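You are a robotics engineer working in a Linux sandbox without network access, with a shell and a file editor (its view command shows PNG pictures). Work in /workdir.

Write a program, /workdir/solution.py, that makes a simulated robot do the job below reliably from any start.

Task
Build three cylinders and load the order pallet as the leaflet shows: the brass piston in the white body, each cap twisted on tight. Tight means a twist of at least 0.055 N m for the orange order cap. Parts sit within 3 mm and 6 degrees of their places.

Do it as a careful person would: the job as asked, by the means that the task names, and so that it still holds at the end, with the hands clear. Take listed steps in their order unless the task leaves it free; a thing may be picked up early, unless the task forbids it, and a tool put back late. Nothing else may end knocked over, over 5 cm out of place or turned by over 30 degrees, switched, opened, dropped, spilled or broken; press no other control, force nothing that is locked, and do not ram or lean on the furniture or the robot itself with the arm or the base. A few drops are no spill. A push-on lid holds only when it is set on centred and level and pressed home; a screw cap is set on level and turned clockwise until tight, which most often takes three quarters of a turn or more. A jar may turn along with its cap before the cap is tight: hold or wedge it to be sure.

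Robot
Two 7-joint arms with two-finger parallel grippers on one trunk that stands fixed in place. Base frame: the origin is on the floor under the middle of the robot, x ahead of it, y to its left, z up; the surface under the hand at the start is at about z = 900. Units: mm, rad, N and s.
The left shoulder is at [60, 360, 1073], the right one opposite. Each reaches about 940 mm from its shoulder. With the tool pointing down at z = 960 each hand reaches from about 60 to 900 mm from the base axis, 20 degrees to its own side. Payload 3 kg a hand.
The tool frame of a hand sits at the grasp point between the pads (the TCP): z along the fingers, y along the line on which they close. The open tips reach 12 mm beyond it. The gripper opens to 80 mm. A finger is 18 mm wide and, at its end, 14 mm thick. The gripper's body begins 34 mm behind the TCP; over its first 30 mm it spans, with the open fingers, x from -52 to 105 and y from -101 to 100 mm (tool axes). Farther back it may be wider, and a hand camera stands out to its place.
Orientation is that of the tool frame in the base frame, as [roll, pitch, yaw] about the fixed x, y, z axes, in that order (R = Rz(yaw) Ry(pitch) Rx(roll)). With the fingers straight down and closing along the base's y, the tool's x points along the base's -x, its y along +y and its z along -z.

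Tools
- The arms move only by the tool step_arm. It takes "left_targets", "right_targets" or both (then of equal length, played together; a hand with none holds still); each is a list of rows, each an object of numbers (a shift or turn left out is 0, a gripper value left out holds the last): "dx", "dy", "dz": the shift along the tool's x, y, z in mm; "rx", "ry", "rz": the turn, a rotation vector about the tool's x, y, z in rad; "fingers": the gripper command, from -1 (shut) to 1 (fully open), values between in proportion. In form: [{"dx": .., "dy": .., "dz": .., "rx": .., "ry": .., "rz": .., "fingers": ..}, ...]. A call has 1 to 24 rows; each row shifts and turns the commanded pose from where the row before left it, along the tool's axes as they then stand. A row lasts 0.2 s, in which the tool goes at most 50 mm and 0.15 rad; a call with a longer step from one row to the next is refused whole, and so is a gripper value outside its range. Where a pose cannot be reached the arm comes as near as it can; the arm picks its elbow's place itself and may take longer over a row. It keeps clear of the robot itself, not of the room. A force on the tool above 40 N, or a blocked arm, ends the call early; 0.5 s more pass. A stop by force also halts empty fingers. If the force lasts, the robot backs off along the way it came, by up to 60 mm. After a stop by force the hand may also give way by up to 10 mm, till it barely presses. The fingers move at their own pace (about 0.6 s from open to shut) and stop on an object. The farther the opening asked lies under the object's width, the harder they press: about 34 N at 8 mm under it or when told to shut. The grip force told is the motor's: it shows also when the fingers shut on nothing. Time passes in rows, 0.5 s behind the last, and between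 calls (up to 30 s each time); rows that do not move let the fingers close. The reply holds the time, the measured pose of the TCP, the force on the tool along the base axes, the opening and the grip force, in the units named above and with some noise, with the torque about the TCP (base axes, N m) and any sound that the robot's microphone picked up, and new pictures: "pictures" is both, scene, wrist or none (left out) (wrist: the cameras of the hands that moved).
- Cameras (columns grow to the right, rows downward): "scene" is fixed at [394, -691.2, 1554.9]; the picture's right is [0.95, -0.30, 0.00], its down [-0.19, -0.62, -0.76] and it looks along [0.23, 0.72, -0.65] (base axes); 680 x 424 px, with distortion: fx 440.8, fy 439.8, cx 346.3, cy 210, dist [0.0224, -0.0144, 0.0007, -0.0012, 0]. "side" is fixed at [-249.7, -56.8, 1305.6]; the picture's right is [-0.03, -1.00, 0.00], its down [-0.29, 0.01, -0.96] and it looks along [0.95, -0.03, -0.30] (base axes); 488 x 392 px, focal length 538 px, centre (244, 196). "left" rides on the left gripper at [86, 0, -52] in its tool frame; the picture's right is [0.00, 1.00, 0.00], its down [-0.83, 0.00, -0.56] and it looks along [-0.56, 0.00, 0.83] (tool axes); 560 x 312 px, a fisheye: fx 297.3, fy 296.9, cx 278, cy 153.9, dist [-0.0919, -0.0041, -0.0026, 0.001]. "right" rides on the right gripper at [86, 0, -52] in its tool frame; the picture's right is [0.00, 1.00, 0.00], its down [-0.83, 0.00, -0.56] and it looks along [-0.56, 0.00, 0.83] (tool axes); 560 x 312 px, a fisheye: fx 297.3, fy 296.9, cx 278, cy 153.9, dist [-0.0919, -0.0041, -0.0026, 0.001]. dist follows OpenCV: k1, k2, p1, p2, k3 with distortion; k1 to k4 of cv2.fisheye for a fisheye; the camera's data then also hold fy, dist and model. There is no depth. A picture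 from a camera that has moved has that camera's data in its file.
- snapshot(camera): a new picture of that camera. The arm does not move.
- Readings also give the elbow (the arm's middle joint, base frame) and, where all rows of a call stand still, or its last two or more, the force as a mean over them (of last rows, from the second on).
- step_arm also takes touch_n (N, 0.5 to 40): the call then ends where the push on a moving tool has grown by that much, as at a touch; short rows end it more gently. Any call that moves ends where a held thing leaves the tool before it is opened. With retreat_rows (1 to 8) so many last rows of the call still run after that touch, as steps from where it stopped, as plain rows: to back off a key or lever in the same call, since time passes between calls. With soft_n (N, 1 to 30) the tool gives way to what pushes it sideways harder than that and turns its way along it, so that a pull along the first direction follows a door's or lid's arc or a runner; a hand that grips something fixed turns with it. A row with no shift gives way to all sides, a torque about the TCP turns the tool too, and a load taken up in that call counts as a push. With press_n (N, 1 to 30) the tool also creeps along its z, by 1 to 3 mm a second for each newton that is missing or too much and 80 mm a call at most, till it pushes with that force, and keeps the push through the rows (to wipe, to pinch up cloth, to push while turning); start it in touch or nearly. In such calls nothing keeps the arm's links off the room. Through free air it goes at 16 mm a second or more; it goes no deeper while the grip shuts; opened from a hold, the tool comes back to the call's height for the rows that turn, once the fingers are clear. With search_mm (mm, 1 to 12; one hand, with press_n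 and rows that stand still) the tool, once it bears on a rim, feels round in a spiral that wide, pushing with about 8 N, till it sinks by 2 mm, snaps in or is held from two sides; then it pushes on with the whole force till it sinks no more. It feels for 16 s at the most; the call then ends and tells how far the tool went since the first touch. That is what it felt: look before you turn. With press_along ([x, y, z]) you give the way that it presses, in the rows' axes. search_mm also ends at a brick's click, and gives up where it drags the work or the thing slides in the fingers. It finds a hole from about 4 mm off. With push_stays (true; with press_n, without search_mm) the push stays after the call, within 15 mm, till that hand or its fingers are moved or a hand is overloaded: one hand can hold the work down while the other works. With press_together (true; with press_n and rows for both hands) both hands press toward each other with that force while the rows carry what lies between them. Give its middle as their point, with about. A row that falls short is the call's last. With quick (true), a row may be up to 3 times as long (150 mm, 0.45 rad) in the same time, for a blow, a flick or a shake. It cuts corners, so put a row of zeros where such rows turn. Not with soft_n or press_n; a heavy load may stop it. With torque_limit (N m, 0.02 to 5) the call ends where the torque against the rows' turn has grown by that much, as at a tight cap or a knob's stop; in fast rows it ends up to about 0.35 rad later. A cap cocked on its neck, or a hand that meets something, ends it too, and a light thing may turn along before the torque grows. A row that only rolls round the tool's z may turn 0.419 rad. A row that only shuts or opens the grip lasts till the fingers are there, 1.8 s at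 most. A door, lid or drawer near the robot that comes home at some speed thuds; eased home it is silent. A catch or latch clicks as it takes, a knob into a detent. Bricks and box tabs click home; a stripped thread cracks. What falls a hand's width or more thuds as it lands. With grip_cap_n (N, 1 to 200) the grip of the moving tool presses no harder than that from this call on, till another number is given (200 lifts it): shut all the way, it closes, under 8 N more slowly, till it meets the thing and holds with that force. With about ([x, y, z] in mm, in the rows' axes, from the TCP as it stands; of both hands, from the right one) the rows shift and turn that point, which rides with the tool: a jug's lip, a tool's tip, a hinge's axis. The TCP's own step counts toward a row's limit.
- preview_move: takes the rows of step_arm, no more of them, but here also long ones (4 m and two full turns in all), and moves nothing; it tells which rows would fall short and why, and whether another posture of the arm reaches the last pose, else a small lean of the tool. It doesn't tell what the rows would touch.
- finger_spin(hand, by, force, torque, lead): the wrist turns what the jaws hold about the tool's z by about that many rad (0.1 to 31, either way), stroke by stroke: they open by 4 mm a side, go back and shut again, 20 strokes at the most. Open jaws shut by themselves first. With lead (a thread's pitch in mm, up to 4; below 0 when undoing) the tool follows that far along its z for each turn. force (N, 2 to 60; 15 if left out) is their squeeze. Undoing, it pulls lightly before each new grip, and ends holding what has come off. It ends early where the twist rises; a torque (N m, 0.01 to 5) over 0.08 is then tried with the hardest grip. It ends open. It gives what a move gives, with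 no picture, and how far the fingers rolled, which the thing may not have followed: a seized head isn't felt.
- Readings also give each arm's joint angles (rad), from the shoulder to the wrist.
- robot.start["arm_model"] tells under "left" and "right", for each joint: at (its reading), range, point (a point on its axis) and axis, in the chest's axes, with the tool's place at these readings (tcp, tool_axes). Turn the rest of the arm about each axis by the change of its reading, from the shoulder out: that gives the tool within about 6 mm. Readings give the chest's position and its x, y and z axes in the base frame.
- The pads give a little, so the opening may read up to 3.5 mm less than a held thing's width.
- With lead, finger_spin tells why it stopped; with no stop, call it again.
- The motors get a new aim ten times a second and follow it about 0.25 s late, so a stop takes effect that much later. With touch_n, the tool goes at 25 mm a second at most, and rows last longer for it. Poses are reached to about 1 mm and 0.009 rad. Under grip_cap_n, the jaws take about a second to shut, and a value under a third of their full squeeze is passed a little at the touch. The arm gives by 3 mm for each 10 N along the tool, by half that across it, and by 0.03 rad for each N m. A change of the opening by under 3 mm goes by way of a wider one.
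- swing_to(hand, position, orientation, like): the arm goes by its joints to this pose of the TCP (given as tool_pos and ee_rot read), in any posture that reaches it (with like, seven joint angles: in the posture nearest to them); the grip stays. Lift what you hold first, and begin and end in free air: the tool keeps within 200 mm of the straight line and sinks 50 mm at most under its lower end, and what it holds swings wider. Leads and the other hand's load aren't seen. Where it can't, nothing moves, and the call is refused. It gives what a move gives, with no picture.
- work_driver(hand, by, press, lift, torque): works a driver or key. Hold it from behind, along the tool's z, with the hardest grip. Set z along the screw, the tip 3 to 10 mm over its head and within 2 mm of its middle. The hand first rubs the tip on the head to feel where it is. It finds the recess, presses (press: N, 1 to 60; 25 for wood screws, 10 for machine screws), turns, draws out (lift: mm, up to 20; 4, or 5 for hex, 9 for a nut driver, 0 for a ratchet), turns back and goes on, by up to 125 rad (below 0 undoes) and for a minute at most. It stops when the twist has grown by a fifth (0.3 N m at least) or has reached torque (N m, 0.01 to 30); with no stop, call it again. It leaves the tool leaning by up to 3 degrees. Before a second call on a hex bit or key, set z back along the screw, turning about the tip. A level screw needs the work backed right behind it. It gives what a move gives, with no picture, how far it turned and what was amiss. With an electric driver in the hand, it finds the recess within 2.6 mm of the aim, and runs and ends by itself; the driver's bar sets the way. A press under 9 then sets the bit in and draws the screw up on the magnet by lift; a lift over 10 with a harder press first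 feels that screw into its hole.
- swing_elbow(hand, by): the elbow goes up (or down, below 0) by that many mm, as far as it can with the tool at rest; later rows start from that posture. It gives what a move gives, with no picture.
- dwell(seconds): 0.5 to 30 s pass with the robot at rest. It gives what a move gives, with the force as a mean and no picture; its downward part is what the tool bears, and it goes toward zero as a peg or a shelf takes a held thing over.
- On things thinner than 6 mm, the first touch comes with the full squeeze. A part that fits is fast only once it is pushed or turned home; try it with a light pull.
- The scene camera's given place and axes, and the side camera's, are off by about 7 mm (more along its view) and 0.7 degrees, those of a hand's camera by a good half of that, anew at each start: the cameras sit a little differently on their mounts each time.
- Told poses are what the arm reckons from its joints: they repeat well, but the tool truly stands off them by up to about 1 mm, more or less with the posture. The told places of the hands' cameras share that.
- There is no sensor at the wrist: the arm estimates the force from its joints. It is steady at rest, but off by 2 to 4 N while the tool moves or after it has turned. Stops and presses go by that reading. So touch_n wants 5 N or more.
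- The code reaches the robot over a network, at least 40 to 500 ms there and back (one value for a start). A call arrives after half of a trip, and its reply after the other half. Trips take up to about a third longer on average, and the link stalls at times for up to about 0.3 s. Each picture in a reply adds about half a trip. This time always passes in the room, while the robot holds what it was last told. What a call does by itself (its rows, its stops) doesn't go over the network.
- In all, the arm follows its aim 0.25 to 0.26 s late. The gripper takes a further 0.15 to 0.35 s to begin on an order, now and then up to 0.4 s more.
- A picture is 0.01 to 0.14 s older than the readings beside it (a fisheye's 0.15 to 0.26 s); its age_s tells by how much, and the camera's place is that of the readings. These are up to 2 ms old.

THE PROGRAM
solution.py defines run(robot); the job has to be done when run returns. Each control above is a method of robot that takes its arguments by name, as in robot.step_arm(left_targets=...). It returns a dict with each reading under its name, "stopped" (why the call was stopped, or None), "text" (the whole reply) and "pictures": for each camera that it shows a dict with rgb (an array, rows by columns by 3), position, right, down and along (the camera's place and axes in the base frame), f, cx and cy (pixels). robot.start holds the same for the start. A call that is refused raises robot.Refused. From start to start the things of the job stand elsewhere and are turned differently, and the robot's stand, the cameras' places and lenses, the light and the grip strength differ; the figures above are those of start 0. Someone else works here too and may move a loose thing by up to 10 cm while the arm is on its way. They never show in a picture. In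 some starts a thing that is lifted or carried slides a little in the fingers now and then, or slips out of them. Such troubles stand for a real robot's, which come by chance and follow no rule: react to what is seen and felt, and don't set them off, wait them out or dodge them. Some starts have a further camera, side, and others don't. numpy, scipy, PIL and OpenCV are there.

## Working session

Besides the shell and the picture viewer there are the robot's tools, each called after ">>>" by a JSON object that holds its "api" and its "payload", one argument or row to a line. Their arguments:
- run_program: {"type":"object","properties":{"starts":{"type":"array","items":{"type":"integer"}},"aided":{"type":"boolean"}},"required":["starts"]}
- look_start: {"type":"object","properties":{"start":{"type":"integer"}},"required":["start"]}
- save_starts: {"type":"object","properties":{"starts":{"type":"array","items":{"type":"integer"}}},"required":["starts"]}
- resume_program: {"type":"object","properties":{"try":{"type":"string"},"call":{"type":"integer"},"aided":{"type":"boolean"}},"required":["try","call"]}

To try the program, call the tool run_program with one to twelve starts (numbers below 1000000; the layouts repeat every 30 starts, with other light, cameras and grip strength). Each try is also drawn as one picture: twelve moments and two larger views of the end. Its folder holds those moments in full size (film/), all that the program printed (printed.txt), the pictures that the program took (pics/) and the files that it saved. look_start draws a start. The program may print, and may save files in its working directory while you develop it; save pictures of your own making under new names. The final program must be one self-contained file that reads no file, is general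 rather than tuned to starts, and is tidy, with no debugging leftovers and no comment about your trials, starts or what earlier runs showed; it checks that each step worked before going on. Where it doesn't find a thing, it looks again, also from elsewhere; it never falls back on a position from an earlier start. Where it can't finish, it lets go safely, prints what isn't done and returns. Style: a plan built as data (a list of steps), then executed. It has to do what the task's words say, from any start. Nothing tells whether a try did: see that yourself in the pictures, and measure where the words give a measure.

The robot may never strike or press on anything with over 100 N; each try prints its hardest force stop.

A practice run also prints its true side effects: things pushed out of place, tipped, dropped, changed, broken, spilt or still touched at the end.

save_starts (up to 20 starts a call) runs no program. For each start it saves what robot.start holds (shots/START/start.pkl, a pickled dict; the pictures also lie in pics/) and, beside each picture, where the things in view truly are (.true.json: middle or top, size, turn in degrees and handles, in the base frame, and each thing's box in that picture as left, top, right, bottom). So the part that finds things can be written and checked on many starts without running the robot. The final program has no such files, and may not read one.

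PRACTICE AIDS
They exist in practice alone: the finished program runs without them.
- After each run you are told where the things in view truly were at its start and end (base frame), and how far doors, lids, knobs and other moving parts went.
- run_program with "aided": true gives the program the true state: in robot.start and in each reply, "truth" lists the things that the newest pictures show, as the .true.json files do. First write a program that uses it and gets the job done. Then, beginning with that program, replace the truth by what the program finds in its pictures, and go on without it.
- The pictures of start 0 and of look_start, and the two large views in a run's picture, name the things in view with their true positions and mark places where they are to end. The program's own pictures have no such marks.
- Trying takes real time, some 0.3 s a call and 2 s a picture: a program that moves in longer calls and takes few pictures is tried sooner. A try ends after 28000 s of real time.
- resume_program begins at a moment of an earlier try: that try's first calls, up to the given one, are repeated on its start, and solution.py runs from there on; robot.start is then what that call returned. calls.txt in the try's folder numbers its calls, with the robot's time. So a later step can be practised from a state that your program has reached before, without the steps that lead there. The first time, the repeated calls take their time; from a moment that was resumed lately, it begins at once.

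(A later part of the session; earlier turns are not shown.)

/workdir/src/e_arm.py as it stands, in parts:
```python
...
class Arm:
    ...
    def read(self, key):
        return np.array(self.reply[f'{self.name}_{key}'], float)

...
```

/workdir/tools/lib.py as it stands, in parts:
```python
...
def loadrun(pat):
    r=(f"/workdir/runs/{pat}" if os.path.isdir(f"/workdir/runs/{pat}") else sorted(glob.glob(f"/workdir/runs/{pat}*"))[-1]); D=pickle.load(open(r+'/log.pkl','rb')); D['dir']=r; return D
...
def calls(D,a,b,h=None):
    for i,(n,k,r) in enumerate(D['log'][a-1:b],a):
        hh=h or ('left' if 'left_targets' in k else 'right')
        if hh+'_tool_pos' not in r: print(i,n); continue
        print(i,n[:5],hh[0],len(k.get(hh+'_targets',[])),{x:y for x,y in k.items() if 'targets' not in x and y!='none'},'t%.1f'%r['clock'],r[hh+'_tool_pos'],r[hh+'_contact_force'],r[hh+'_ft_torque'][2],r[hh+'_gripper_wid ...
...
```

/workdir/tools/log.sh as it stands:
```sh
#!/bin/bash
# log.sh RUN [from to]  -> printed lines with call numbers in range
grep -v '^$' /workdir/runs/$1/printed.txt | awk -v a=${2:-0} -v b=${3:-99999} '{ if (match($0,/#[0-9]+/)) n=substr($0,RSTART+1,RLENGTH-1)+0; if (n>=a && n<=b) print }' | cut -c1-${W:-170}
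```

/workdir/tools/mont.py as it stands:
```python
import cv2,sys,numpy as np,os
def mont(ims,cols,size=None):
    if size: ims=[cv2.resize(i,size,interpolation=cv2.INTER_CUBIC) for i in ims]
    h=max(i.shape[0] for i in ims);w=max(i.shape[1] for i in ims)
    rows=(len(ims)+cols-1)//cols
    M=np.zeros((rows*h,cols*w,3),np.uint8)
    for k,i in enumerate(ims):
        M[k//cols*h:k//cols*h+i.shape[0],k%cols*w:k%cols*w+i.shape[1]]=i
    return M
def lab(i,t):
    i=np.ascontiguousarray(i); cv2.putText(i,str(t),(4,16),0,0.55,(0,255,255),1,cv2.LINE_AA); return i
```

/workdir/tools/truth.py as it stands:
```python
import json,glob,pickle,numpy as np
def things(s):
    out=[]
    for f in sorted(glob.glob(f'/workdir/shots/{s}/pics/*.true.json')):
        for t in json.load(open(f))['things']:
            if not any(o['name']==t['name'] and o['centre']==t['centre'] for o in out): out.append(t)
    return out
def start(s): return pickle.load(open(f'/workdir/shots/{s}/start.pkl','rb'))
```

```bash
cd /workdir && cat src/b1_vision.py src/c_reach.py; cat tools/lib.py
```

```text
# ---------------------------------------------------------------- pictures

# hue and its tolerance in degrees, least and most saturation
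COLOURS = {
    'red': (1, 10, 0.40, 9), 'orange': (20, 9, 0.55, 9), 'brass': (45, 14, 0.27, 0.80),
    'yellow': (46, 11, 0.64, 9), 'beige': (39, 16, 0.18, 0.62),
    'green': (137, 40, 0.25, 9), 'blue': (-139, 28, 0.42, 9),
}
CHROMA = np.array([[1, -0.5, -0.5], [0, 0.866, -0.866]], np.float32)


def ramp(x, width):
    return np.clip(0.5 + x / width, 0, 1)


def white_balance(rgb):
    """Channel gains that make most of a picture grey."""
    pixels = rgb[::4, ::4].reshape(-1, 3).astype(np.float32)
    pixels = pixels[(pixels.min(1) > 25) & (pixels.max(1) < 250)]
    if len(pixels) < 100:
        return np.ones(3, np.float32)
    return 1 / np.median(pixels / pixels.mean(1, keepdims=True), axis=0)


class View:
    """A picture, its camera, and the things known to block its sight."""

    def __init__(self, picture, balance=None):
        self.lens = {key: picture.get(key) for key in ('f', 'fy', 'cx', 'cy', 'dist', 'model')}
        self.rgb = picture['rgb'].astype(np.float32) * (white_balance(picture['rgb']) if balance is None else balance)
        u, _, v = np.linalg.svd(np.array([picture['right'], picture['down'], picture['along']], float).T)
        self.told = self.camera = Pose(np.array(picture['position'], float), u @ v)
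        self.blockers, self.layers = [], {}

    def project(self, points, camera=None):
        q, lens = (camera or self.camera).local(points), self.lens
        r = np.hypot(q[..., 0], q[..., 1]) + 1e-9
        if lens['model'] == 'fisheye':
            angle, k = np.minimum(np.arctan2(r, q[..., 2]), 1.5), lens['dist']
            a2 = angle * angle
            scale = angle * (1 + a2 * (k[0] + a2 * (k[1] + a2 * (k[2] + a2 * k[3])))) / r
        else:
            scale = 1 / np.maximum(q[..., 2], r / 3)
            if lens['dist'] is not None:
                a2 = np.minimum((r * scale) ** 2, 1)
                scale = scale * (1 + a2 * (lens['dist'][0] + a2 * lens['dist'][1]))
        return np.stack([lens['f'] * scale * q[..., 0] + lens['cx'],
                         (lens['fy'] or lens['f']) * scale * q[..., 1] + lens['cy']], -1)

    def shows(self, pixels, border=5):
        height, width = self.rgb.shape[:2]
        x, y = pixels[..., 0], pixels[..., 1]
        inside = (x > border) & (x < width - border) & (y > border) & (y < height - border)
        if self.lens['model'] == 'fisheye':
            inside &= np.hypot(x - self.lens['cx'], y - self.lens['cy']) < 0.92 * self.lens['f']
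        return inside

    def sees(self, points, blockers=()):
        seen = self.shows(self.project(points))
        for blocker in (*self.blockers, *blockers):
            seen &= ~blocker.hides(self.camera.p, points)
        return seen

    def at(self, image, points):
        """What an image of this view holds at these points of the room."""
        return sample(image, self.project(points)[None])[0]

    def level(self, pose, point, z):
        """The pose moved along the line of sight to one of its points, until that is at height z."""
        point = pose(point)
        way = point - self.camera.p
        return pose.moved(way * (z - point[2]) / way[2])

    def layer(self, tone, linear=False):
        """How much each pixel has this tone; a linear layer keeps blurred edges in their true place."""
        if (tone, linear) not in self.layers:
            self.layers[tone, linear] = self.make_layer(tone, linear).astype(np.float32)
        return self.layers[tone, linear]

    def make_layer(self, tone, linear):
        if tone not in COLOURS:
            grey, sign = self.rgb.mean(2), -1 if tone == 'dark' else 1
            return sign * (grey if linear else 2.5 * np.log(cv2.GaussianBlur(grey, (0, 0), 0.6) + 12))
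        hue, tolerance, least, most = COLOURS[tone]
        along = np.array([math.cos(math.radians(hue)), math.sin(math.radians(hue))], np.float32)
        if linear:
            return self.rgb @ (along @ CHROMA)
        smooth = cv2.GaussianBlur(self.rgb, (0, 0), 0.7)
        chroma = smooth @ CHROMA.T
        strength, aside = chroma @ along, np.abs(chroma @ [-along[1], along[0]])
        saturation = strength / (smooth.mean(2) + 4)
        return (ramp(tolerance - np.degrees(np.arctan2(aside, strength)), 0.6 * tolerance)
                * ramp(saturation - least, 0.6 * least) * ramp(most - saturation, 0.15))


def sample(image, pixels):
    shape = pixels.shape[:-1]
    rows = pixels.reshape(shape[0], -1, 2).astype(np.float32)
    values = cv2.remap(image, rows, None, cv2.INTER_LINEAR, borderMode=cv2.BORDER_REPLICATE)
    return values.reshape(shape + image.shape[2:])


# ---------------------------------------------------------------- shapes

def facing(points, tangents, outward, eye):
    """Edge points with tangents so directed that the edge's own tone lies on one side in every picture."""
    side = np.sign((np.cross(tangents, outward) * (points - eye)).sum(1))
    return points, tangents * side[:, None]


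def ring(x, y, z, radius, count):
    """A level circle as points, tangents and outward directions; a radius below 0 turns it inside out."""
    out = spokes(count)
    return [x, y, z] + abs(radius) * out, np.cross(UP, out), math.copysign(1, radius) * out


def line(a, b, outward, step):
    count = max(3, round(math.dist(a, b) / step))
    points = np.linspace(a, b, 2 * count + 1)[1::2]
    return points, np.tile(unit(np.subtract(b, a)), (count, 1)), np.tile(np.asarray(outward, float), (count, 1))


def rectangle(x0, x1, y0, y1, z, step, corner=1.5):
    return [line([x0, y0 + corner, z], [x0, y1 - corner, z], [-1, 0, 0], step),
            line([x1, y0 + corner, z], [x1, y1 - corner, z], [1, 0, 0], step),
            line([x0 + corner, y0, z], [x1 - corner, y0, z], [0, -1, 0], step),
            line([x0 + corner, y1, z], [x1 - corner, y1, z], [0, 1, 0], step)]


def joined(pieces):
    return [np.vstack(arrays) for arrays in zip(*pieces)]


class Drawing:
    """Fixed edges by tone, the boxes that block sight, and points of the surface."""

    def __init__(self, strokes, boxes, cloud):
        self.strokes = {tone: joined(pieces) for tone, pieces in strokes.items()}
        self.boxes, self.cloud = np.array(boxes, float), cloud

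    def edges(self, eye):
        return [(tone, *facing(*stroke, eye)) for tone, stroke in self.strokes.items()]

    def hides(self, eye, points):
        hidden = np.zeros(len(points), bool)
        for low, high in self.boxes:
            hidden |= box_hides(eye, points, low, high)
        return hidden


class Lathe:
    """A stack of bevelled cylinders (radius, bottom, top) of one tone, with rings (radius, height) on top."""

    def __init__(self, tone, stack, rings=(), bevel=0.2):
        self.tone, self.stack, self.rings, self.bevel = tone, stack, rings, bevel
        self.radius, self.height = max(c[0] for c in stack), stack[-1][2]
        self.cloud = np.vstack([spokes(max(6, round(1.5 * r))) * r + UP * z for radius, bottom, top in stack
                                for r in span(radius, 0, 7) for z in ((bottom, top) if r == radius else (top,))])

    def hides(self, eye, points, margin=1.0, skip=None):
        hidden = np.zeros(len(points), bool)
        for index, (radius, bottom, top) in enumerate(self.stack):
            if index != skip:
                hidden |= cylinder_hides(eye, points, radius + margin, bottom - margin, top + margin)
        return hidden

    def silhouette(self, eye):
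        pieces = []
        for index, (radius, bottom, top) in enumerate(self.stack):
            own = []
            for z, up in ((bottom + self.bevel, -1), (top - self.bevel, 1)):
                points, tangents, out = ring(0, 0, z, radius, int(12 + 1.8 * radius))
                keep = ((out * (eye - points)).sum(1) > 0) != (up * (eye[2] - z) > 0)
                own.append((points[keep], tangents[keep], out[keep] + up * UP))
            distance = math.hypot(eye[0], eye[1])
            for side in (-1, 1) if distance > 1.5 * radius else ():
                angle = math.atan2(eye[1], eye[0]) + side * math.acos(radius / distance)
                out = np.array([math.cos(angle), math.sin(angle), 0])
                own.append(line(radius * out + UP * bottom, radius * out + UP * top, out, 2.5))
            points, tangents, out = joined(own)
            free = ~self.hides(eye, eye + 2 * (points - eye), 0.6, skip=index)
            pieces.append((points[free], tangents[free], out[free]))
        return joined(pieces)

    def edges(self, eye):
        found = [(self.tone, *facing(*self.silhouette(eye), eye))]
        if self.rings and eye[2] > self.height + 0.25 * math.hypot(eye[0], eye[1]):
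            circles = joined([ring(0, 0, z, r, int(8 + 1.4 * abs(r))) for r, z in self.rings])
            found.append(('light', *facing(*circles, eye)))
        return found


@dataclass(eq=False)
class Thing:
    shape: object
    pose: Pose
    name: str = ''
    score: float = 0.0

    def hides(self, eye, points):
        return self.shape.hides(self.pose.local(eye), self.pose.local(points))

    @property
    def cloud(self):
        return self.pose(self.shape.cloud)

    @property
    def fallen(self):
        return self.pose.lean > 0.5

    @property
    def middle(self):
        return self.pose(UP * self.shape.height / 2)


# ---------------------------------------------------------------- fitting shapes to pictures

def visible_edges(shape, pose, view, blockers):
    """The edges that this view should show, in the shape's frame, and their share of all edges."""
    edges, total = [], 0
    for tone, points, tangents in shape.edges(pose.local(view.camera.p)):
        seen = view.sees(pose(points), blockers)
        total += len(points)
        if seen.any():
            edges.append((tone, points[seen], tangents[seen]))
    return edges, sum(len(edge[1]) for edge in edges) / max(total, 1)


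def pixels_and_normals(view, points, tangents):
    pixels = view.project(points)
    along = unit(view.project(points + 0.2 * tangents) - pixels)
    return pixels, np.stack([-along[..., 1], along[..., 0]], -1)


def contrast(shape, pose, shifts, views, blockers=(), reach=1.6):
    """How well the views show the shape's edges, from -1 to 1, for each shift of the pose."""
    total, count = np.zeros(len(shifts)), 0
    for view in views:
        for tone, points, tangents in visible_edges(shape, pose, view, blockers)[0]:
            pixels, normals = pixels_and_normals(view, pose(points) + shifts[:, None], tangents @ pose.R.T)
            layer = view.layer(tone)
            step = sample(layer, pixels - reach * normals) - sample(layer, pixels + reach * normals)
            total += (np.tanh(2 * step) * view.shows(pixels)).sum(1)
            count += len(points)
    return total / max(count, 20)


def search(shape, poses, radius, step, views, blockers=(), reach=1.6):
    """The best of these poses, each shifted sideways by up to radius, with its contrast."""
    offsets = np.arange(-(radius // step), radius // step + 1) * step
    shifts, best = grid(offsets, offsets, [0]), (-1.0, poses[0])
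    for pose in poses:
        scores = contrast(shape, pose, shifts, views, blockers, reach)
        if scores.max() > best[0]:
            best = scores.max(), pose.moved(shifts[scores.argmax()])
    return best


def find_edges(shape, pose, view, blockers, reach):
    """Looks across each expected edge: the points found, their pixels and normals, and how many were sought."""
    steps, found, sought = np.arange(-reach - 2, reach + 2.1, 0.5), [], 0
    for tone, points, tangents in visible_edges(shape, pose, view, blockers)[0]:
        pixels, normals = pixels_and_normals(view, pose(points), tangents @ pose.R.T)
        across = pixels[:, None] + steps[:, None] * normals[:, None]
        slope = -2 * gaussian_filter1d(sample(view.layer(tone, True), across), 1.4, axis=1, order=1)
        slope /= sample(view.layer('light', True), across).mean(1, keepdims=True) + 20
        if tone == 'white':  # its shaded side may be darker than what lies behind it
            slope = np.abs(slope)
        rows, peak = np.arange(len(points)), 4 + slope[:, 4:-4].argmax(1)
        before, at, after = (slope[rows, peak + k] for k in (-1, 0, 1))
        offset = steps[peak] + 0.25 * (before - after) / np.minimum(before - 2 * at + after, -1e-6)
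        good = (at > 0.025) & (at >= before) & (at >= after)
        if tone in COLOURS:
            good &= sample(view.layer(tone), pixels + (offset[:, None] - 2) * normals) > 0.3
        found.append((points[good], (pixels + offset[:, None] * normals)[good], normals[good]))
        sought += len(points)
    return (*(joined(found) if found else (np.zeros((0, 3)), np.zeros((0, 2)), np.zeros((0, 2)))), sought)


def misses(view, pose, marks, camera=None):
    points, pixels, normals, _ = marks
    return ((view.project(pose(points), camera) - pixels) * normals).sum(1)


def solve(errors, x, spread, scale):
    """Robust least squares on pixel errors; each unknown is drawn toward 0 within its spread."""
    free = spread > 0

    def residuals(y):
        full = np.zeros(len(x))
        full[free] = y * spread[free]
        e = errors(full)
        return np.concatenate([np.sign(e) * scale * np.sqrt(np.log1p((e / scale) ** 2)), y])

    result = np.zeros(len(x))
    result[free] = least_squares(residuals, x[free] / spread[free], max_nfev=12, xtol=1e-3).x * spread[free]
    return result


def refine(shape, pose, spread, views, blockers=(), reaches=(4, 2.5, 2), frame=None):
    """The pose that fits the edges best, and the share of the edges that lie where it puts them.

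    spread tells how far the pose may be off along and about the axes of frame.
    """
    frame, x = frame or pose, np.zeros(6)
    offset = frame.inverse() @ pose
    for reach in reaches:
        marks = [find_edges(shape, frame.nudged(x) @ offset, view, blockers, reach) for view in views]

        def errors(y):
            tried = frame.nudged(y) @ offset
            return np.concatenate([misses(view, tried, m) for view, m in zip(views, marks)])

        x = solve(errors, x, np.asarray(spread, float), reach / 3)
    return frame.nudged(x) @ offset, (np.abs(errors(x)) < 1.1).sum() / max(sum(m[3] for m in marks), 20)


def track(shape, pose, spread, others, radius, view, blockers=(), frame=None):
    """Refines a pose; if it fits badly, also the best of some other poses, each shifted by up to radius."""
    fits = [refine(shape, pose, spread, [view], blockers, (6, 3, 2), frame)]
    if fits[0][1] < 0.7:
        _, pose = search(shape, others, radius, 1, [view], blockers, 2.5)
        fits.append(refine(shape, pose, spread, [view], blockers, (4, 3, 2), frame))
    return fits[-1] if fits[-1][1] > fits[0][1] + 0.08 else fits[0]

# ---------------------------------------------------------------- what an arm can reach, and what it would hit

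FINGER_TIP, FINGER_HALF = 11.9, 9.0
CAMERA_PLACE, CAMERA_AXIS = np.array([86.0, 0.0, -52.0]), unit(np.array([-0.56, 0.0, 0.83]))
UPPER_ARM, FOREARM, WRIST_OFFSET, WRIST_BEHIND = 326.6, 392.8, 88.0, 207.0
FOREARM_BEND, ARM_RADIUS = 0.212, 62.0
SHORTEST_REACH, LONGEST_REACH = 190.0, 714.0
WRIST_ROOM, CAMERA_ROOM = 250.0, 195.0  # from the other shoulder
ROLL_RANGE, LEAST_BEND = (-3.42, 1.85), 0.3
HAND_BOXES = np.array([
    [[-22, -104, -150], [22, 104, -34]],
    [[-54, -19, -86], [-22, 19, -46]],
    [[72, -14, -85], [107, 14, -46]],
    [[22, -9, -105], [80, 9, -68]],
    [[-90, -70, -170], [60, 70, -112]],
], float)


def finger_boxes(opening, sweep=0.0):
    """Both fingers as boxes in the tool frame, the tips first, with the way that each sweeps as it shuts."""
    half, boxes = opening / 2, []
    for width, thick, top, bottom in ((FINGER_HALF, 15, -8, FINGER_TIP), (10, 22, -16, -8), (11, 28, -34, -16)):
        boxes.append([[-width, half - sweep, top], [width, half + thick, bottom]])
        boxes.append([[-width, -half - thick, top], [width, sweep - half, bottom]])
    return np.array(boxes, float)


class Reach:
    """An arm with its elbow up, in the plane through shoulder and wrist."""

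    def __init__(self, shoulder):
        self.shoulder = np.asarray(shoulder, float)
        self.side = math.copysign(1, self.shoulder[1])
        self.snags = []  # poses that have led to trouble

    def posture(self, tool):
        """Elbow, wrist, the point behind the hand, the wrist's bend and the hand's roll."""
        behind = tool.p - WRIST_BEHIND * tool.axis
        forearm = unit(behind - self.shoulder)
        for _ in range(3):
            ahead = unit(forearm - tool.axis * (forearm @ tool.axis))
            wrist = behind - WRIST_OFFSET * ahead
            length = np.linalg.norm(wrist - self.shoulder)
            along = (wrist - self.shoulder) / length
            above = unit(UP - along * along[2])
            foot = min(UPPER_ARM, (UPPER_ARM ** 2 - FOREARM ** 2 + length ** 2) / (2 * length))
            rise = math.sqrt(max(0, UPPER_ARM ** 2 - foot ** 2))
            dip = math.atan2(rise, length - foot) + FOREARM_BEND
            forearm = along * math.cos(dip) - above * math.sin(dip)
        roll = self.side * math.atan2(-ahead @ tool.R[:, 1], -ahead @ tool.R[:, 0])
        middle = sum(ROLL_RANGE) / 2
        bend = math.copysign(math.acos(np.clip(forearm @ tool.axis, -1, 1)), ahead @ along)
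        return self.shoulder + along * foot + above * rise, wrist, behind, bend, middle + wrap(roll - middle)

    def strain(self, tool):
        """0 for an easy pose, about 1 near the arm's limits, more where it has had trouble, inf beyond its limits."""
        _, wrist, behind, bend, roll = self.posture(tool)
        length, other = math.dist(wrist, self.shoulder), self.shoulder * [1, -1, 1]
        spare = min(roll - ROLL_RANGE[0], ROLL_RANGE[1] - roll, bend - LEAST_BEND)
        slack = min(length - SHORTEST_REACH, LONGEST_REACH - length, math.dist(wrist, other) - WRIST_ROOM,
                    math.dist(behind, other) - WRIST_ROOM, math.dist(tool(CAMERA_PLACE), other) - CAMERA_ROOM)
        if slack < 0 or spare < 0:
            return math.inf
        snags = sum(gap(snag.p, tool.p) < 20 and np.linalg.norm(snag.R - tool.R) < 0.5 for snag in self.snags)
        return max(0, 1 - slack / 24) + max(0, 1 - spare / 0.35) + 3 * snags

    def bones(self, tool):
        """Points along the middle of wrist and forearm."""
        elbow, wrist, behind, _, _ = self.posture(tool)
        return np.vstack([np.linspace(behind, wrist, 3), np.linspace(wrist, elbow, 9)[1:]])

    def heading(self, tool):
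        """The tool's heading, counted the way round that the wrist can roll."""
        out = tool.p - self.shoulder
        guess = math.atan2(out[1], out[0]) + self.side * self.posture(tool)[4]
        return guess + wrap(tool.heading - guess)

    def between(self, a, b, step=42.0, angle=0.14):
        """Poses from a (left out) to b, no farther apart than step and angle."""
        first, last = self.heading(a), self.heading(b)
        start, end = turn(-UP * first) @ a.R, turn(-UP * last) @ b.R
        tilt = turn_vector(start.T @ end)
        count = math.ceil(max(np.linalg.norm(b.p - a.p) / step,
                              (abs(last - first) + np.linalg.norm(tilt)) / angle, 1e-6))
        return [Pose(a.p + t * (b.p - a.p), turn(UP * (first + t * (last - first))) @ start @ turn(t * tilt))
                for t in np.arange(1, count + 1) / count]

    def clearance(self, tool, opening, cloud, table, sweep=0.0):
        """The least distance from fingers, hand and forearm to a cloud of points and to the table."""
        local = tool.local(cloud[np.linalg.norm(cloud - tool.p, axis=1) < 230])
        boxes = np.vstack([finger_boxes(opening, sweep), HAND_BOXES])
        lowest = tool.p[2] + (boxes * tool.R[2]).min(1).sum(1)
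        least = min(lowest[2:].min() - table, 8 * (lowest[:2].min() - table), 40)
        if len(local):
            least = min(least, box_distance(local[:, None], boxes[:, 0], boxes[:, 1]).min())
        tall = cloud[cloud[:, 2] > table + 90]
        if len(tall):
            least = min(least, np.linalg.norm(tall[:, None] - self.bones(tool), axis=2).min() - ARM_RADIUS)
        return least
import sys,glob,os,time,pickle,json; sys.path.insert(0,'/workdir/tools')
from truth import things,start
from mont import mont,lab
exec(''.join(open(f).read() for f in sorted(glob.glob('/workdir/src/[a-y]*.py'))))
np.set_printoptions(precision=2,suppress=True,linewidth=170)
def loadpic(f):
    f=f[:-4] if f.endswith('.png') else f
    d=json.load(open(f+'.json')); d['rgb']=cv2.imread(f+'.png')[...,::-1].copy(); return d
def canvas(view,k=3):
    im=np.clip(view.rgb[...,::-1]*(150/max(60,np.percentile(view.rgb,80))),0,255).astype(np.uint8)
    return cv2.resize(im,None,fx=k,fy=k,interpolation=cv2.INTER_CUBIC)
def draw(im,view,shape,pose,k=3,col=(255,0,255),blockers=()):
    for tone,P,T in visible_edges(shape,pose,view,blockers)[0]:
        for q in view.project(pose(P)): cv2.circle(im,tuple(int(round(v)) for v in (q+.5)*k-.5),1,col,-1)
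def crop(im,view,p,r,k=3):
    q=((view.project(np.asarray(p))+.5)*k).astype(int); return cv2.getRectSubPix(im,(2*r,2*r),tuple(map(float,q)))[::-1,::-1].copy()
def truepallet(s):
    s%=30
    p=[t for t in things(s) if t['name']=='order pallet']
    p=p[0] if p else {'centre':{13:(653,-136),15:(583,-136)}[s],'yaw':135}
    return flat(*p['centre'][:2],940.7,math.radians(p['yaw']+180))
def loadrun(pat):
    r=(f"/workdir/runs/{pat}" if os.path.isdir(f"/workdir/runs/{pat}") else sorted(glob.glob(f"/workdir/runs/{pat}*"))[-1]); D=pickle.load(open(r+'/log.pkl','rb')); D['dir']=r; return D
def mkview(e):
    p=dict(e['pic']); p['rgb']=cv2.imdecode(e['png'],1); v=View(p,e.get('balance'))
    v.told=v.told.moved(-e['shift']); v.camera=v.told.nudged(e['mount']); v.tool=Pose(*e['tool']); v.blockers.append(Fingers(v.tool,e['opening'])); v.e=e
    return v
def calls(D,a,b,h=None):
    for i,(n,k,r) in enumerate(D['log'][a-1:b],a):
        hh=h or ('left' if 'left_targets' in k else 'right')
        if hh+'_tool_pos' not in r: print(i,n); continue
        print(i,n[:5],hh[0],len(k.get(hh+'_targets',[])),{x:y for x,y in k.items() if 'targets' not in x and y!='none'},'t%.1f'%r['clock'],r[hh+'_tool_pos'],r[hh+'_contact_force'],r[hh+'_ft_torque'][2],r[hh+'_gripper_width'],r[hh+'_grip_force'],(r['stopped'] or '')[:18])
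NAMES={'blue':'blue body','white':'white body','green':'green body','data':'data carrier','brass':'brass piston','red':'red piston','black':'spring','orange':'cap'}
def tl(x): return (x['things'] if isinstance(x,dict) else x) or []
def mkcell(D):
    c=Cell.__new__(Cell); c.site=Pose(*D['site']); c.table=c.site.p[2]; c.pallet=Thing(PALLET,c.site.raised(PALLET_HEIGHT)); c.easel=Thing(EASEL,c.site@flat(130,35,0)); c.trays=[];c.fixtures=[];c.loose=[];c.loaded=[]; return c
class FakeRobot:
    def __init__(s,n): s.start=start(n%30)
def simcell(s):
    """A Hands with the true layout of start s."""
    c=Hands(FakeRobot(s)); c.workers=c.arms; P=truepallet(s).at_height(941); c.set_pallet(P); c.site=P.at_height(900)
    T=things(s%30); g=lambda n:([t for t in T if t['name']==n]+[None])[0]
    def frame(n,u,v):
        t=g(n); 
        if not t: return c.site@flat(u,v,0)
        h=math.radians(t['yaw']+90); h=P.heading+wrap(2*(h-P.heading))/2
        return flat(*t['centre'][:2],900,h)
    c.easel=Thing(EASEL,frame('order leaflet',236,40)@flat(-96.5,0,0))
    c.trays=[Thing(PARTS_TRAY,frame('order parts tray',10,-206)),Thing(BODY_TRAY,frame('order body tray',10,168))]
    c.fixtures=c.trays+[Thing(KEY_SET,frame('hex key set',117,54))]
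    for t in T:
        if t['size'][0]<45:
            n=NAMES[t['name'].split()[0]]; sh=KINDS[n].shape
            pose=flat(*t['centre'][:2],t['foot_top_z'][0])
            if t['tilt']>45: pose=resting(sh,pose.p,spokes(12)[1])
            c.loose.append(Thing(sh,pose,n))
    if gap(c.arms[1].reach.shoulder,P.p)>800: c.workers=c.arms[:1]
    return c
def statecell(D,st):
    c=Hands.__new__(Hands); T=lambda t:Thing(KINDS[t[0]].shape,Pose(t[1],t[2]),t[0])
    c.site=Pose(*D['site']); c.table=st['table']; c.pallet=Thing(PALLET,Pose(*st['pallet'][1:])); c.easel=Thing(EASEL,Pose(*st['easel'][1:]))
    c.fixtures=[Thing(PARTS_TRAY if a else BODY_TRAY if b else KEY_SET,Pose(p,R)) for a,b,p,R in st['fixtures']]; c.trays=[t for t in c.fixtures if t.shape is not KEY_SET]
    c.doubtful=[]; c.loose=[T(t) for t in st['loose']]; c.stacks={k:[T(t) for t in v] for k,v in st['stacks'].items()}; c.held=st['held'] and T(st['held']); return c
def stateat(D,v,tag=None):
    L=[s for s in D['state'] if s['v']<=v and (tag is None or s['tag']==tag)]; return L[-1]
```

```bash
cd /workdir && W=200 tools/log.sh 024_start13 281 420; cat > /tmp/t.py <<'E'
exec(open('/workdir/tools/lib.py').read())
D=loadrun('024_start13')
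calls(D,283,290); calls(D,296,301); calls(D,374,381); calls(D,400,406)
for i in (287,380): print(D['log'][i-1][2]['text'][:600])
E
python3 /tmp/t.py
```

```text
#281   tighten: True [0.05 0.07 0.18 0.08 0.09 0.  ] T white [635, -199] y-126 t0 z[934, 957] | brass [635, -199] y56 t0 z[937, 958] | black [636, -199] y-166 t0 z[942, 956] | orange [635, -199] y100 
#281 t599 pick> right cap at [ -36.03 -271.82    3.9 ] cost 3.9 h4 p-0.00 open 54
#282   measure: v97 0.85 [ 434.4  -301.96  904.3 ] lean 0  T orange [436, -303] y45 t0 z[904, 912]
#283   measure: v98 0.89 [ 434.39 -301.75  904.3 ] lean 0  T orange [436, -303] y45 t0 z[904, 912]
#285   feel_down: short 0.5 err [0.04 0.11] F [-0.2 -0.4 -0.2]
#286   pick: w38.2 held [-0.05  0.   18.5 ] ax [-0.11 -0.03] sh0.00
   #287 stopped: stopped in row 9 (right hand): the held thing left the tool; the commanded pose is now the measured one
#287   gauge raised stopped in row 9 (right hand): the held thing left the tool; the commanded pose 
#287   place raised stopped in row 9 (right hand): the held thing left the tool; the commanded pose 
setback, load the cap (green pocket): stopped in row 9 (right hand): the held thing left the tool; the commanded pose is now the measured one
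#291   measure_mouth: v100 pallet [ 652.   -134.34] -45.26 sh0.86 body [-0. -0.] sh0.10 h0 p-0.15
#291   evidence: v100 cap green 0.00
#292   measure_mouth: v101 pallet [ 651.75 -134.34] -45.27 sh0.86 body [-0. -0.] sh0.15 h50 p-0.15
#292   evidence: v101 cap green 0.02
#293   measure_mouth: v102 pallet [ 652.53 -134.7 ] -45.25 sh0.86 body [0. 0.] sh0.05 h-22 p-0.15
#293   evidence: v102 cap green 0.00
#295   measure: v104 0.96 [ 668.17 -137.84  949.7 ] lean 180  T orange [669, -139] y-91 t180 z[941, 949]
#295   verify: True [('cap', 0.96, 13, 9, 'L180')]
#295   seek: [('cap', 0.96, 13, 9, 'L180')]
#295 t637 pick> right cap at [13.67  9.37 49.3 ] cost 16.3 h10 p0.48 open 54
#296   measure: v105 0.90 [ 668.   -138.07  949.7 ] lean 180  T orange [669, -139] y-91 t180 z[941, 949]
#296   pick: w73.6 gave up
#296 t654 pick> right cap at [13.97  9.19 49.3 ] cost 16.3 h118 p0.48 open 54
#297   measure: v106 0.93 [ 667.5  -137.64  949.7 ] lean 180  T orange [669, -139] y-91 t180 z[941, 949]
#298   measure: v107 0.79 [ 667.91 -136.17  949.7 ] lean 180  T orange [669, -139] y-91 t180 z[941, 949]
#300   feel_down: short 10.0 err [-4.79 -0.62] F [-0.8 -0.1  0. ]
#300   pick raised the cap is not where it was seen
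setback, load the cap (green pocket): the cap is not where it was seen
#306   measure: v110 0.96 [ 670.48 -137.4   949.7 ] lean 180  T orange [672, -138] y-91 t180 z[941, 949]
#306   verify: True [('cap', 0.96, 15, 11, 'L180')]
#306   seek: [('cap', 0.96, 15, 11, 'L180')]
#306 t688 pick> right cap at [15.18 11.62 49.3 ] cost 16.2 h11 p0.48 open 54
#307   measure: v111 0.88 [ 670.1  -137.57  949.7 ] lean 180  T orange [672, -138] y-91 t180 z[941, 949]
#308   measure: v112 0.76 [ 670.75 -137.51  949.7 ] lean 180  T orange [672, -138] y-91 t180 z[941, 949]
#310   feel_down: short -0.4 err [0.19 0.35] F [-0.5 -1.7  1.2]
#312   pick raised the cap is not where it was seen
setback, load the cap (green pocket): the cap is not where it was seen
#317   measure: v115 0.42 [ 724.43 -176.09  900.4 ] lean 0  T orange [726, -178] y-50 t152 z[899, 927]
#317   verify: False [('cap', 0.42, 82, 21)]
#328   measure: v124 0.46 [ 724.4  -176.06  900.4 ] lean 0  T orange [726, -178] y-50 t152 z[899, 927]
#328   verify: False [('cap', 0.46, 81, 21)]
#343   survey: [('data carrier', 0.93, -29, 198)] missing {'cap': 1}
#343   seek: [('data carrier', 0.93, -29, 198)]
#344   measure_mouth: v137 pallet [ 654.39 -133.31] -45.01 sh1.00 body [0. 0.] sh0.10 h0 p-0.15
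#344   evidence: v137 cap green 0.02
#345   measure_mouth: v138 pallet [ 654.54 -133.57] -44.96 sh1.00 body [-0.  0.] sh0.00 h51 p-0.15
#345   evidence: v138 cap green 0.00
#346   measure_mouth: v139 pallet [ 654.87 -134.  ] -44.95 sh1.00 body [-0. -0.] sh0.00 h-21 p-0.15
#346   evidence: v139 cap green 0.03
#348   measure: v141 0.46 [ 725.08 -176.37  900.4 ] lean 0  T orange [726, -178] y-50 t152 z[899, 927]
#348   verify: False [('cap', 0.46, 82, 21)]
#359   measure: v150 0.64 [ 724.49 -176.03  900.4 ] lean 0  T orange [726, -178] y-50 t152 z[899, 927]
#359   verify: True [('cap', 0.64, 81, 21)]
#359   survey: [('data carrier', 0.93, -29, 198), ('cap', 0.64, 81, 21)] missing {}
#359   seek: [('cap', 0.64, 81, 21)]
#359 t858 pick> right cap at [81.31 21.6   0.  ] cost 3.4 h4 p-0.10 open 54
#360   measure: v151 0.45 [ 724.42 -176.37  900.4 ] lean 0  T orange [726, -178] y-50 t152 z[899, 927]
#361   measure: v152 0.50 [ 724.73 -176.61  900.4 ] lean 0  T orange [726, -178] y-50 t152 z[899, 927]
#363   feel_down: short 0.6 err [-0.34 -0.05] F [-1.2  0.3 -0.3]
#364   pick: w38.5 held [-0.18  0.   17.67] ax [ 5.78 -0.26] sh0.00
#366   feel_down: short -0.2 err [-0.77  0.35] F [0.6 0.6 0.5]
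#367   feel_down: short 5.1 err [ 0.58 -0.18] F [ 0.3 -0.2  1.3]
#368   feel_down: short 4.6 err [0.71 0.19] F [-1.2  0.8  0. ]
#369   gauge raised the cap sits badly in the fingers
#369   place raised the cap sits badly in the fingers
setback, load the cap (green pocket): the cap sits badly in the fingers
#371   feel_down: short 0.9 err [-1.08  0.29] F [ 0.4 -0.3  0.5]
#373   put_down: [('cap', 0.95, 18, -236, 'L180')]
#374 t893 pick> right cap at [  18.35 -236.02   12.2 ] cost 13.8 h120 p0.48 open 54
#375   measure: v156 0.95 [ 498.47 -315.98  912.6 ] lean 180  T orange [500, -317] y-55 t180 z[904, 912]
#376   measure: v157 0.85 [ 498.47 -315.77  912.6 ] lean 180  T orange [500, -317] y-55 t180 z[904, 912]
#378   feel_down: short 0.4 err [-0.06  0.3 ] F [ 0.1 -0.1 -0.9]
#379   pick: w37.9 held [-1.46  0.    9.84] ax [27.77 -0.08] sh0.00
   #380 stopped: stopped in row 3 (right hand): the held thing left the tool; the commanded pose is now the measured one
#380   put_down raised stopped in row 3 (right hand): the held thing left the tool; the commanded pose 
setback, load the cap (green pocket): stopped in row 3 (right hand): the held thing left the tool; the commanded pose is now the measured one
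#384   measure_mouth: v159 pallet [ 654.53 -133.89] -44.99 sh1.00 body [-0. -0.] sh0.00 h0 p-0.15
#384   evidence: v159 cap green 0.00
#385   measure_mouth: v160 pallet [ 654.29 -133.33] -44.89 sh0.99 body [-0. -0.] sh0.20 h51 p-0.15
#385   evidence: v160 cap green 0.00
#386   measure_mouth: v161 pallet [ 654.77 -134.  ] -44.94 sh0.99 body [0. 0.] sh0.00 h-21 p-0.15
#386   evidence: v161 cap green 0.00
#388   measure: v163 0.60 [ 489.76 -313.48  904.3 ] lean 0  T orange [492, -315] y-11 t180 z[904, 912]
#388   verify: True [('cap', 0.6, 9, -240)]
#388   seek: [('cap', 0.6, 9, -240)]
#388 t933 pick> right cap at [   9.48 -240.79    3.9 ] cost 0.1 h4 p-0.00 open 54
#389   measure: v164 0.60 [ 488.95 -312.78  904.3 ] lean 0  T orange [492, -315] y-11 t180 z[904, 912]
#390   measure: v165 0.69 [ 487.14 -311.18  904.3 ] lean 0  T orange [492, -315] y-11 t180 z[904, 912]
#392   feel_down: short 0.3 err [0.29 0.73] F [-0.9 -0.2  0.7]
#394   pick raised the cap is not where it was seen
setback, load the cap (green pocket): the cap is not where it was seen
#399   measure: v168 0.91 [ 491.08 -314.55  912.6 ] lean 180  T orange [492, -315] y-11 t180 z[904, 912]
#399   verify: True [('cap', 0.91, 11, -240, 'L180')]
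#399   seek: [('cap', 0.91, 11, -240, 'L180')]
#399 t952 pick> right cap at [  11.25 -240.45   12.2 ] cost 13.2 h-79 p-0.75 open 54
#400   measure: v169 0.96 [ 490.93 -314.46  912.6 ] lean 180  T orange [492, -315] y-11 t180 z[904, 912]
#401   measure: v170 0.96 [ 490.67 -314.31  912.6 ] lean 180  T orange [492, -315] y-11 t180 z[904, 912]
#403   feel_down: short 0.1 err [ 0.06 -0.22] F [-0.9  0.2 -0.7]
#405   pick raised the cap is not where it was seen
setback, load the cap (green pocket): the cap is not where it was seen
#410   measure: v173 0.96 [ 536.8  -288.88  912.6 ] lean 180  T orange [538, -290] y-112 t180 z[904, 912]
#410   verify: True [('cap', 0.96, 26, -190, 'L180')]
#410   seek: [('cap', 0.96, 26, -190, 'L180')]
#410 t982 pick> right cap at [  26.32 -190.55   12.2 ] cost 13.0 h-69 p-0.75 open 54
#411   measure: v174 0.96 [ 536.77 -289.31  912.6 ] lean 180  T orange [538, -290] y-112 t180 z[904, 912]
#412   measure: v175 0.96 [ 536.43 -289.32  912.6 ] lean 180  T orange [538, -290] y-112 t180 z[904, 912]
#414   feel_down: short 0.3 err [0.35 0.25] F [ 0.5 -0.3  1.4]
#416   pick raised the cap is not where it was seen
setback, load the cap (green pocket): the cap is not where it was seen
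283 step_ r 5 {'pictures': 'wrist'} t611.4 [434.3, -301.9, 940.6] [0.7, 4.4, 5.2] 0.07 54.1 0.1 
284 step_ r 1 {} t612.3 [433.8, -301.4, 933.0] [1.1, 3.1, 6.0] 0.09 54.1 0.0 
285 step_ r 4 {'touch_n': 6} t613.6 [434.4, -301.6, 922.8] [-0.2, -0.4, -0.2] 0.04 54.1 0.1 
286 step_ r 1 {} t615.3 [434.4, -301.7, 922.8] [-0.3, -0.4, -0.4] 0.02 38.2 42.4 
287 step_ r 10 {} t617.7 [615.3, -159.4, 1005.1] [1.9, 1.5, -1.5] -0.06 0.0 31.5 stopped in row 9 (
288 step_ r 1 {} t618.7 [613.7, -161.2, 1005.1] [-1.0, -0.6, -1.8] -0.01 10.0 0.1 
289 step_ r 1 {} t620.2 [612.4, -163.4, 1004.9] [0.0, 1.3, -1.1] -0.1 10.0 0.1 
290 step_ r 7 {'pictures': 'wrist'} t623.1 [617.2, -103.2, 1139.2] [0.1, 0.6, -1.4] -0.03 79.6 0.0 
296 step_ r 9 {'pictures': 'wrist'} t653.9 [663.4, -134.5, 1033.5] [-1.4, -0.4, -0.5] 0.07 73.6 0.1 
297 step_ r 17 {'pictures': 'wrist'} t670.8 [666.4, -143.5, 1033.0] [-2.0, -0.8, -2.7] -0.17 73.6 0.1 
298 step_ r 5 {'pictures': 'wrist'} t672.5 [665.9, -143.0, 980.3] [-2.2, -2.2, -3.1] -0.14 53.6 0.0 
299 step_ r 2 {} t673.6 [667.2, -141.7, 972.0] [-2.1, -2.8, -2.1] -0.15 53.6 0.0 
300 step_ r 5 {'touch_n': 6} t675.1 [667.8, -141.9, 967.9] [-0.8, -0.1, 0.0] -0.19 53.6 0.1 stopped in row 5 (
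301 step_ r 1 {} t676.3 [667.8, -141.9, 967.9] [-0.7, 0.0, 1.5] -0.1 63.6 0.0 
374 step_ r 11 {'pictures': 'wrist'} t892.8 [622.1, -99.6, 1138.5] [0.7, -0.3, -1.0] -0.09 80.0 0.0 
375 step_ r 24 {'pictures': 'wrist'} t903.4 [498.1, -322.3, 995.0] [-1.9, -3.8, -0.6] -0.28 74.0 0.0 
376 step_ r 5 {'pictures': 'wrist'} t905.1 [496.7, -321.5, 943.8] [-1.2, -2.6, -0.1] -0.15 54.0 0.1 
377 step_ r 1 {} t906.0 [495.7, -321.2, 934.9] [-1.6, -4.0, 1.0] -0.19 54.0 0.1 
378 step_ r 5 {'touch_n': 6} t907.6 [496.0, -321.3, 920.5] [0.1, -0.1, -0.9] 0.02 54.0 0.0 
379 step_ r 1 {} t909.3 [496.1, -320.8, 920.4] [0.1, 0.7, -1.3] -0.01 37.9 41.3 
380 step_ r 24 {} t911.9 [495.7, -321.7, 965.1] [0.1, 1.6, -1.5] -0.04 0.0 32.6 stopped in row 3 (
381 step_ r 1 {} t913.1 [495.9, -321.0, 964.6] [0.2, 1.7, -1.1] -0.03 10.0 0.0 
400 step_ r 22 {'pictures': 'wrist'} t962.5 [486.1, -321.6, 995.0] [0.6, 0.7, 0.6] 0.0 74.0 0.1 
401 step_ r 5 {'pictures': 'wrist'} t964.2 [484.8, -320.6, 943.3] [0.6, 1.2, 1.0] -0.09 54.0 0.0 
402 step_ r 1 {} t965.1 [484.8, -320.6, 935.2] [0.6, 1.4, 3.1] 0.06 54.0 0.1 
403 step_ r 5 {'touch_n': 6} t966.7 [484.3, -320.5, 920.0] [-0.9, 0.2, -0.7] -0.14 54.0 0.0 
404 step_ r 1 {} t968.2 [484.2, -320.8, 919.5] [-0.6, 0.3, -1.8] -0.23 0.0 29.8 
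405 step_ r 1 {} t969.6 [484.2, -320.8, 919.5] [-0.6, -0.2, -1.8] -0.2 53.9 0.1 
406 step_ r 1 {} t970.8 [484.2, -320.8, 919.5] [-0.6, -0.5, -1.8] -0.22 63.8 0.0 
clock: 617.7
left_tool_pos: [402.0, 401.4, 1221.9]
left_ee_rot: [-3.137, -0.003, -3.138]
left_contact_force: [3.7, 2.8, -1.0]
left_ft_torque: [-0.3, 0.33, 0.03]
left_gripper_width: 48.8
left_grip_force: 0.0
left_joint angles: [0.412, -0.738, -0.361, 2.299, -0.237, 1.55, 0.15]
left_elbow: [-71.1, 448.8, 1359.1]
right_tool_pos: [615.3, -159.4, 1005.1]
right_ee_rot: [-3.134, 0.0, 2.445]
right_contact_force: [1.9, 1.5, -1.5]
right_ft_torque: [-0.1, 0.1, -0.06]
right_gripper_width: 0.0
right_grip_force: 31.5
right_joint angles: [0.635, 0.197, -0.304, 1.998, 0.068, 0.958, 0.995]
right_elbow: [187.0,
clock: 911.9
left_tool_pos: [403.2, 397.4, 1225.0]
left_ee_rot: [3.138, -0.002, -3.142]
left_contact_force: [1.4, -0.9, 1.5]
left_ft_torque: [0.07, 0.11, -0.04]
left_gripper_width: 79.8
left_grip_force: 0.0
left_joint angles: [0.407, -0.723, -0.353, 2.288, -0.234, 1.548, 0.143]
left_elbow: [-67.1, 445.9, 1361.1]
right_tool_pos: [495.7, -321.7, 965.1]
right_ee_rot: [3.142, 0.499, -1.948]
right_contact_force: [0.1, 1.6, -1.5]
right_ft_torque: [-0.05, 0.02, -0.04]
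right_gripper_width: 0.0
right_grip_force: 32.6
right_joint angles: [1.279, -0.904, -1.447, 2.651, -0.733, 0.635, -0.75]
right_elbow: 
```

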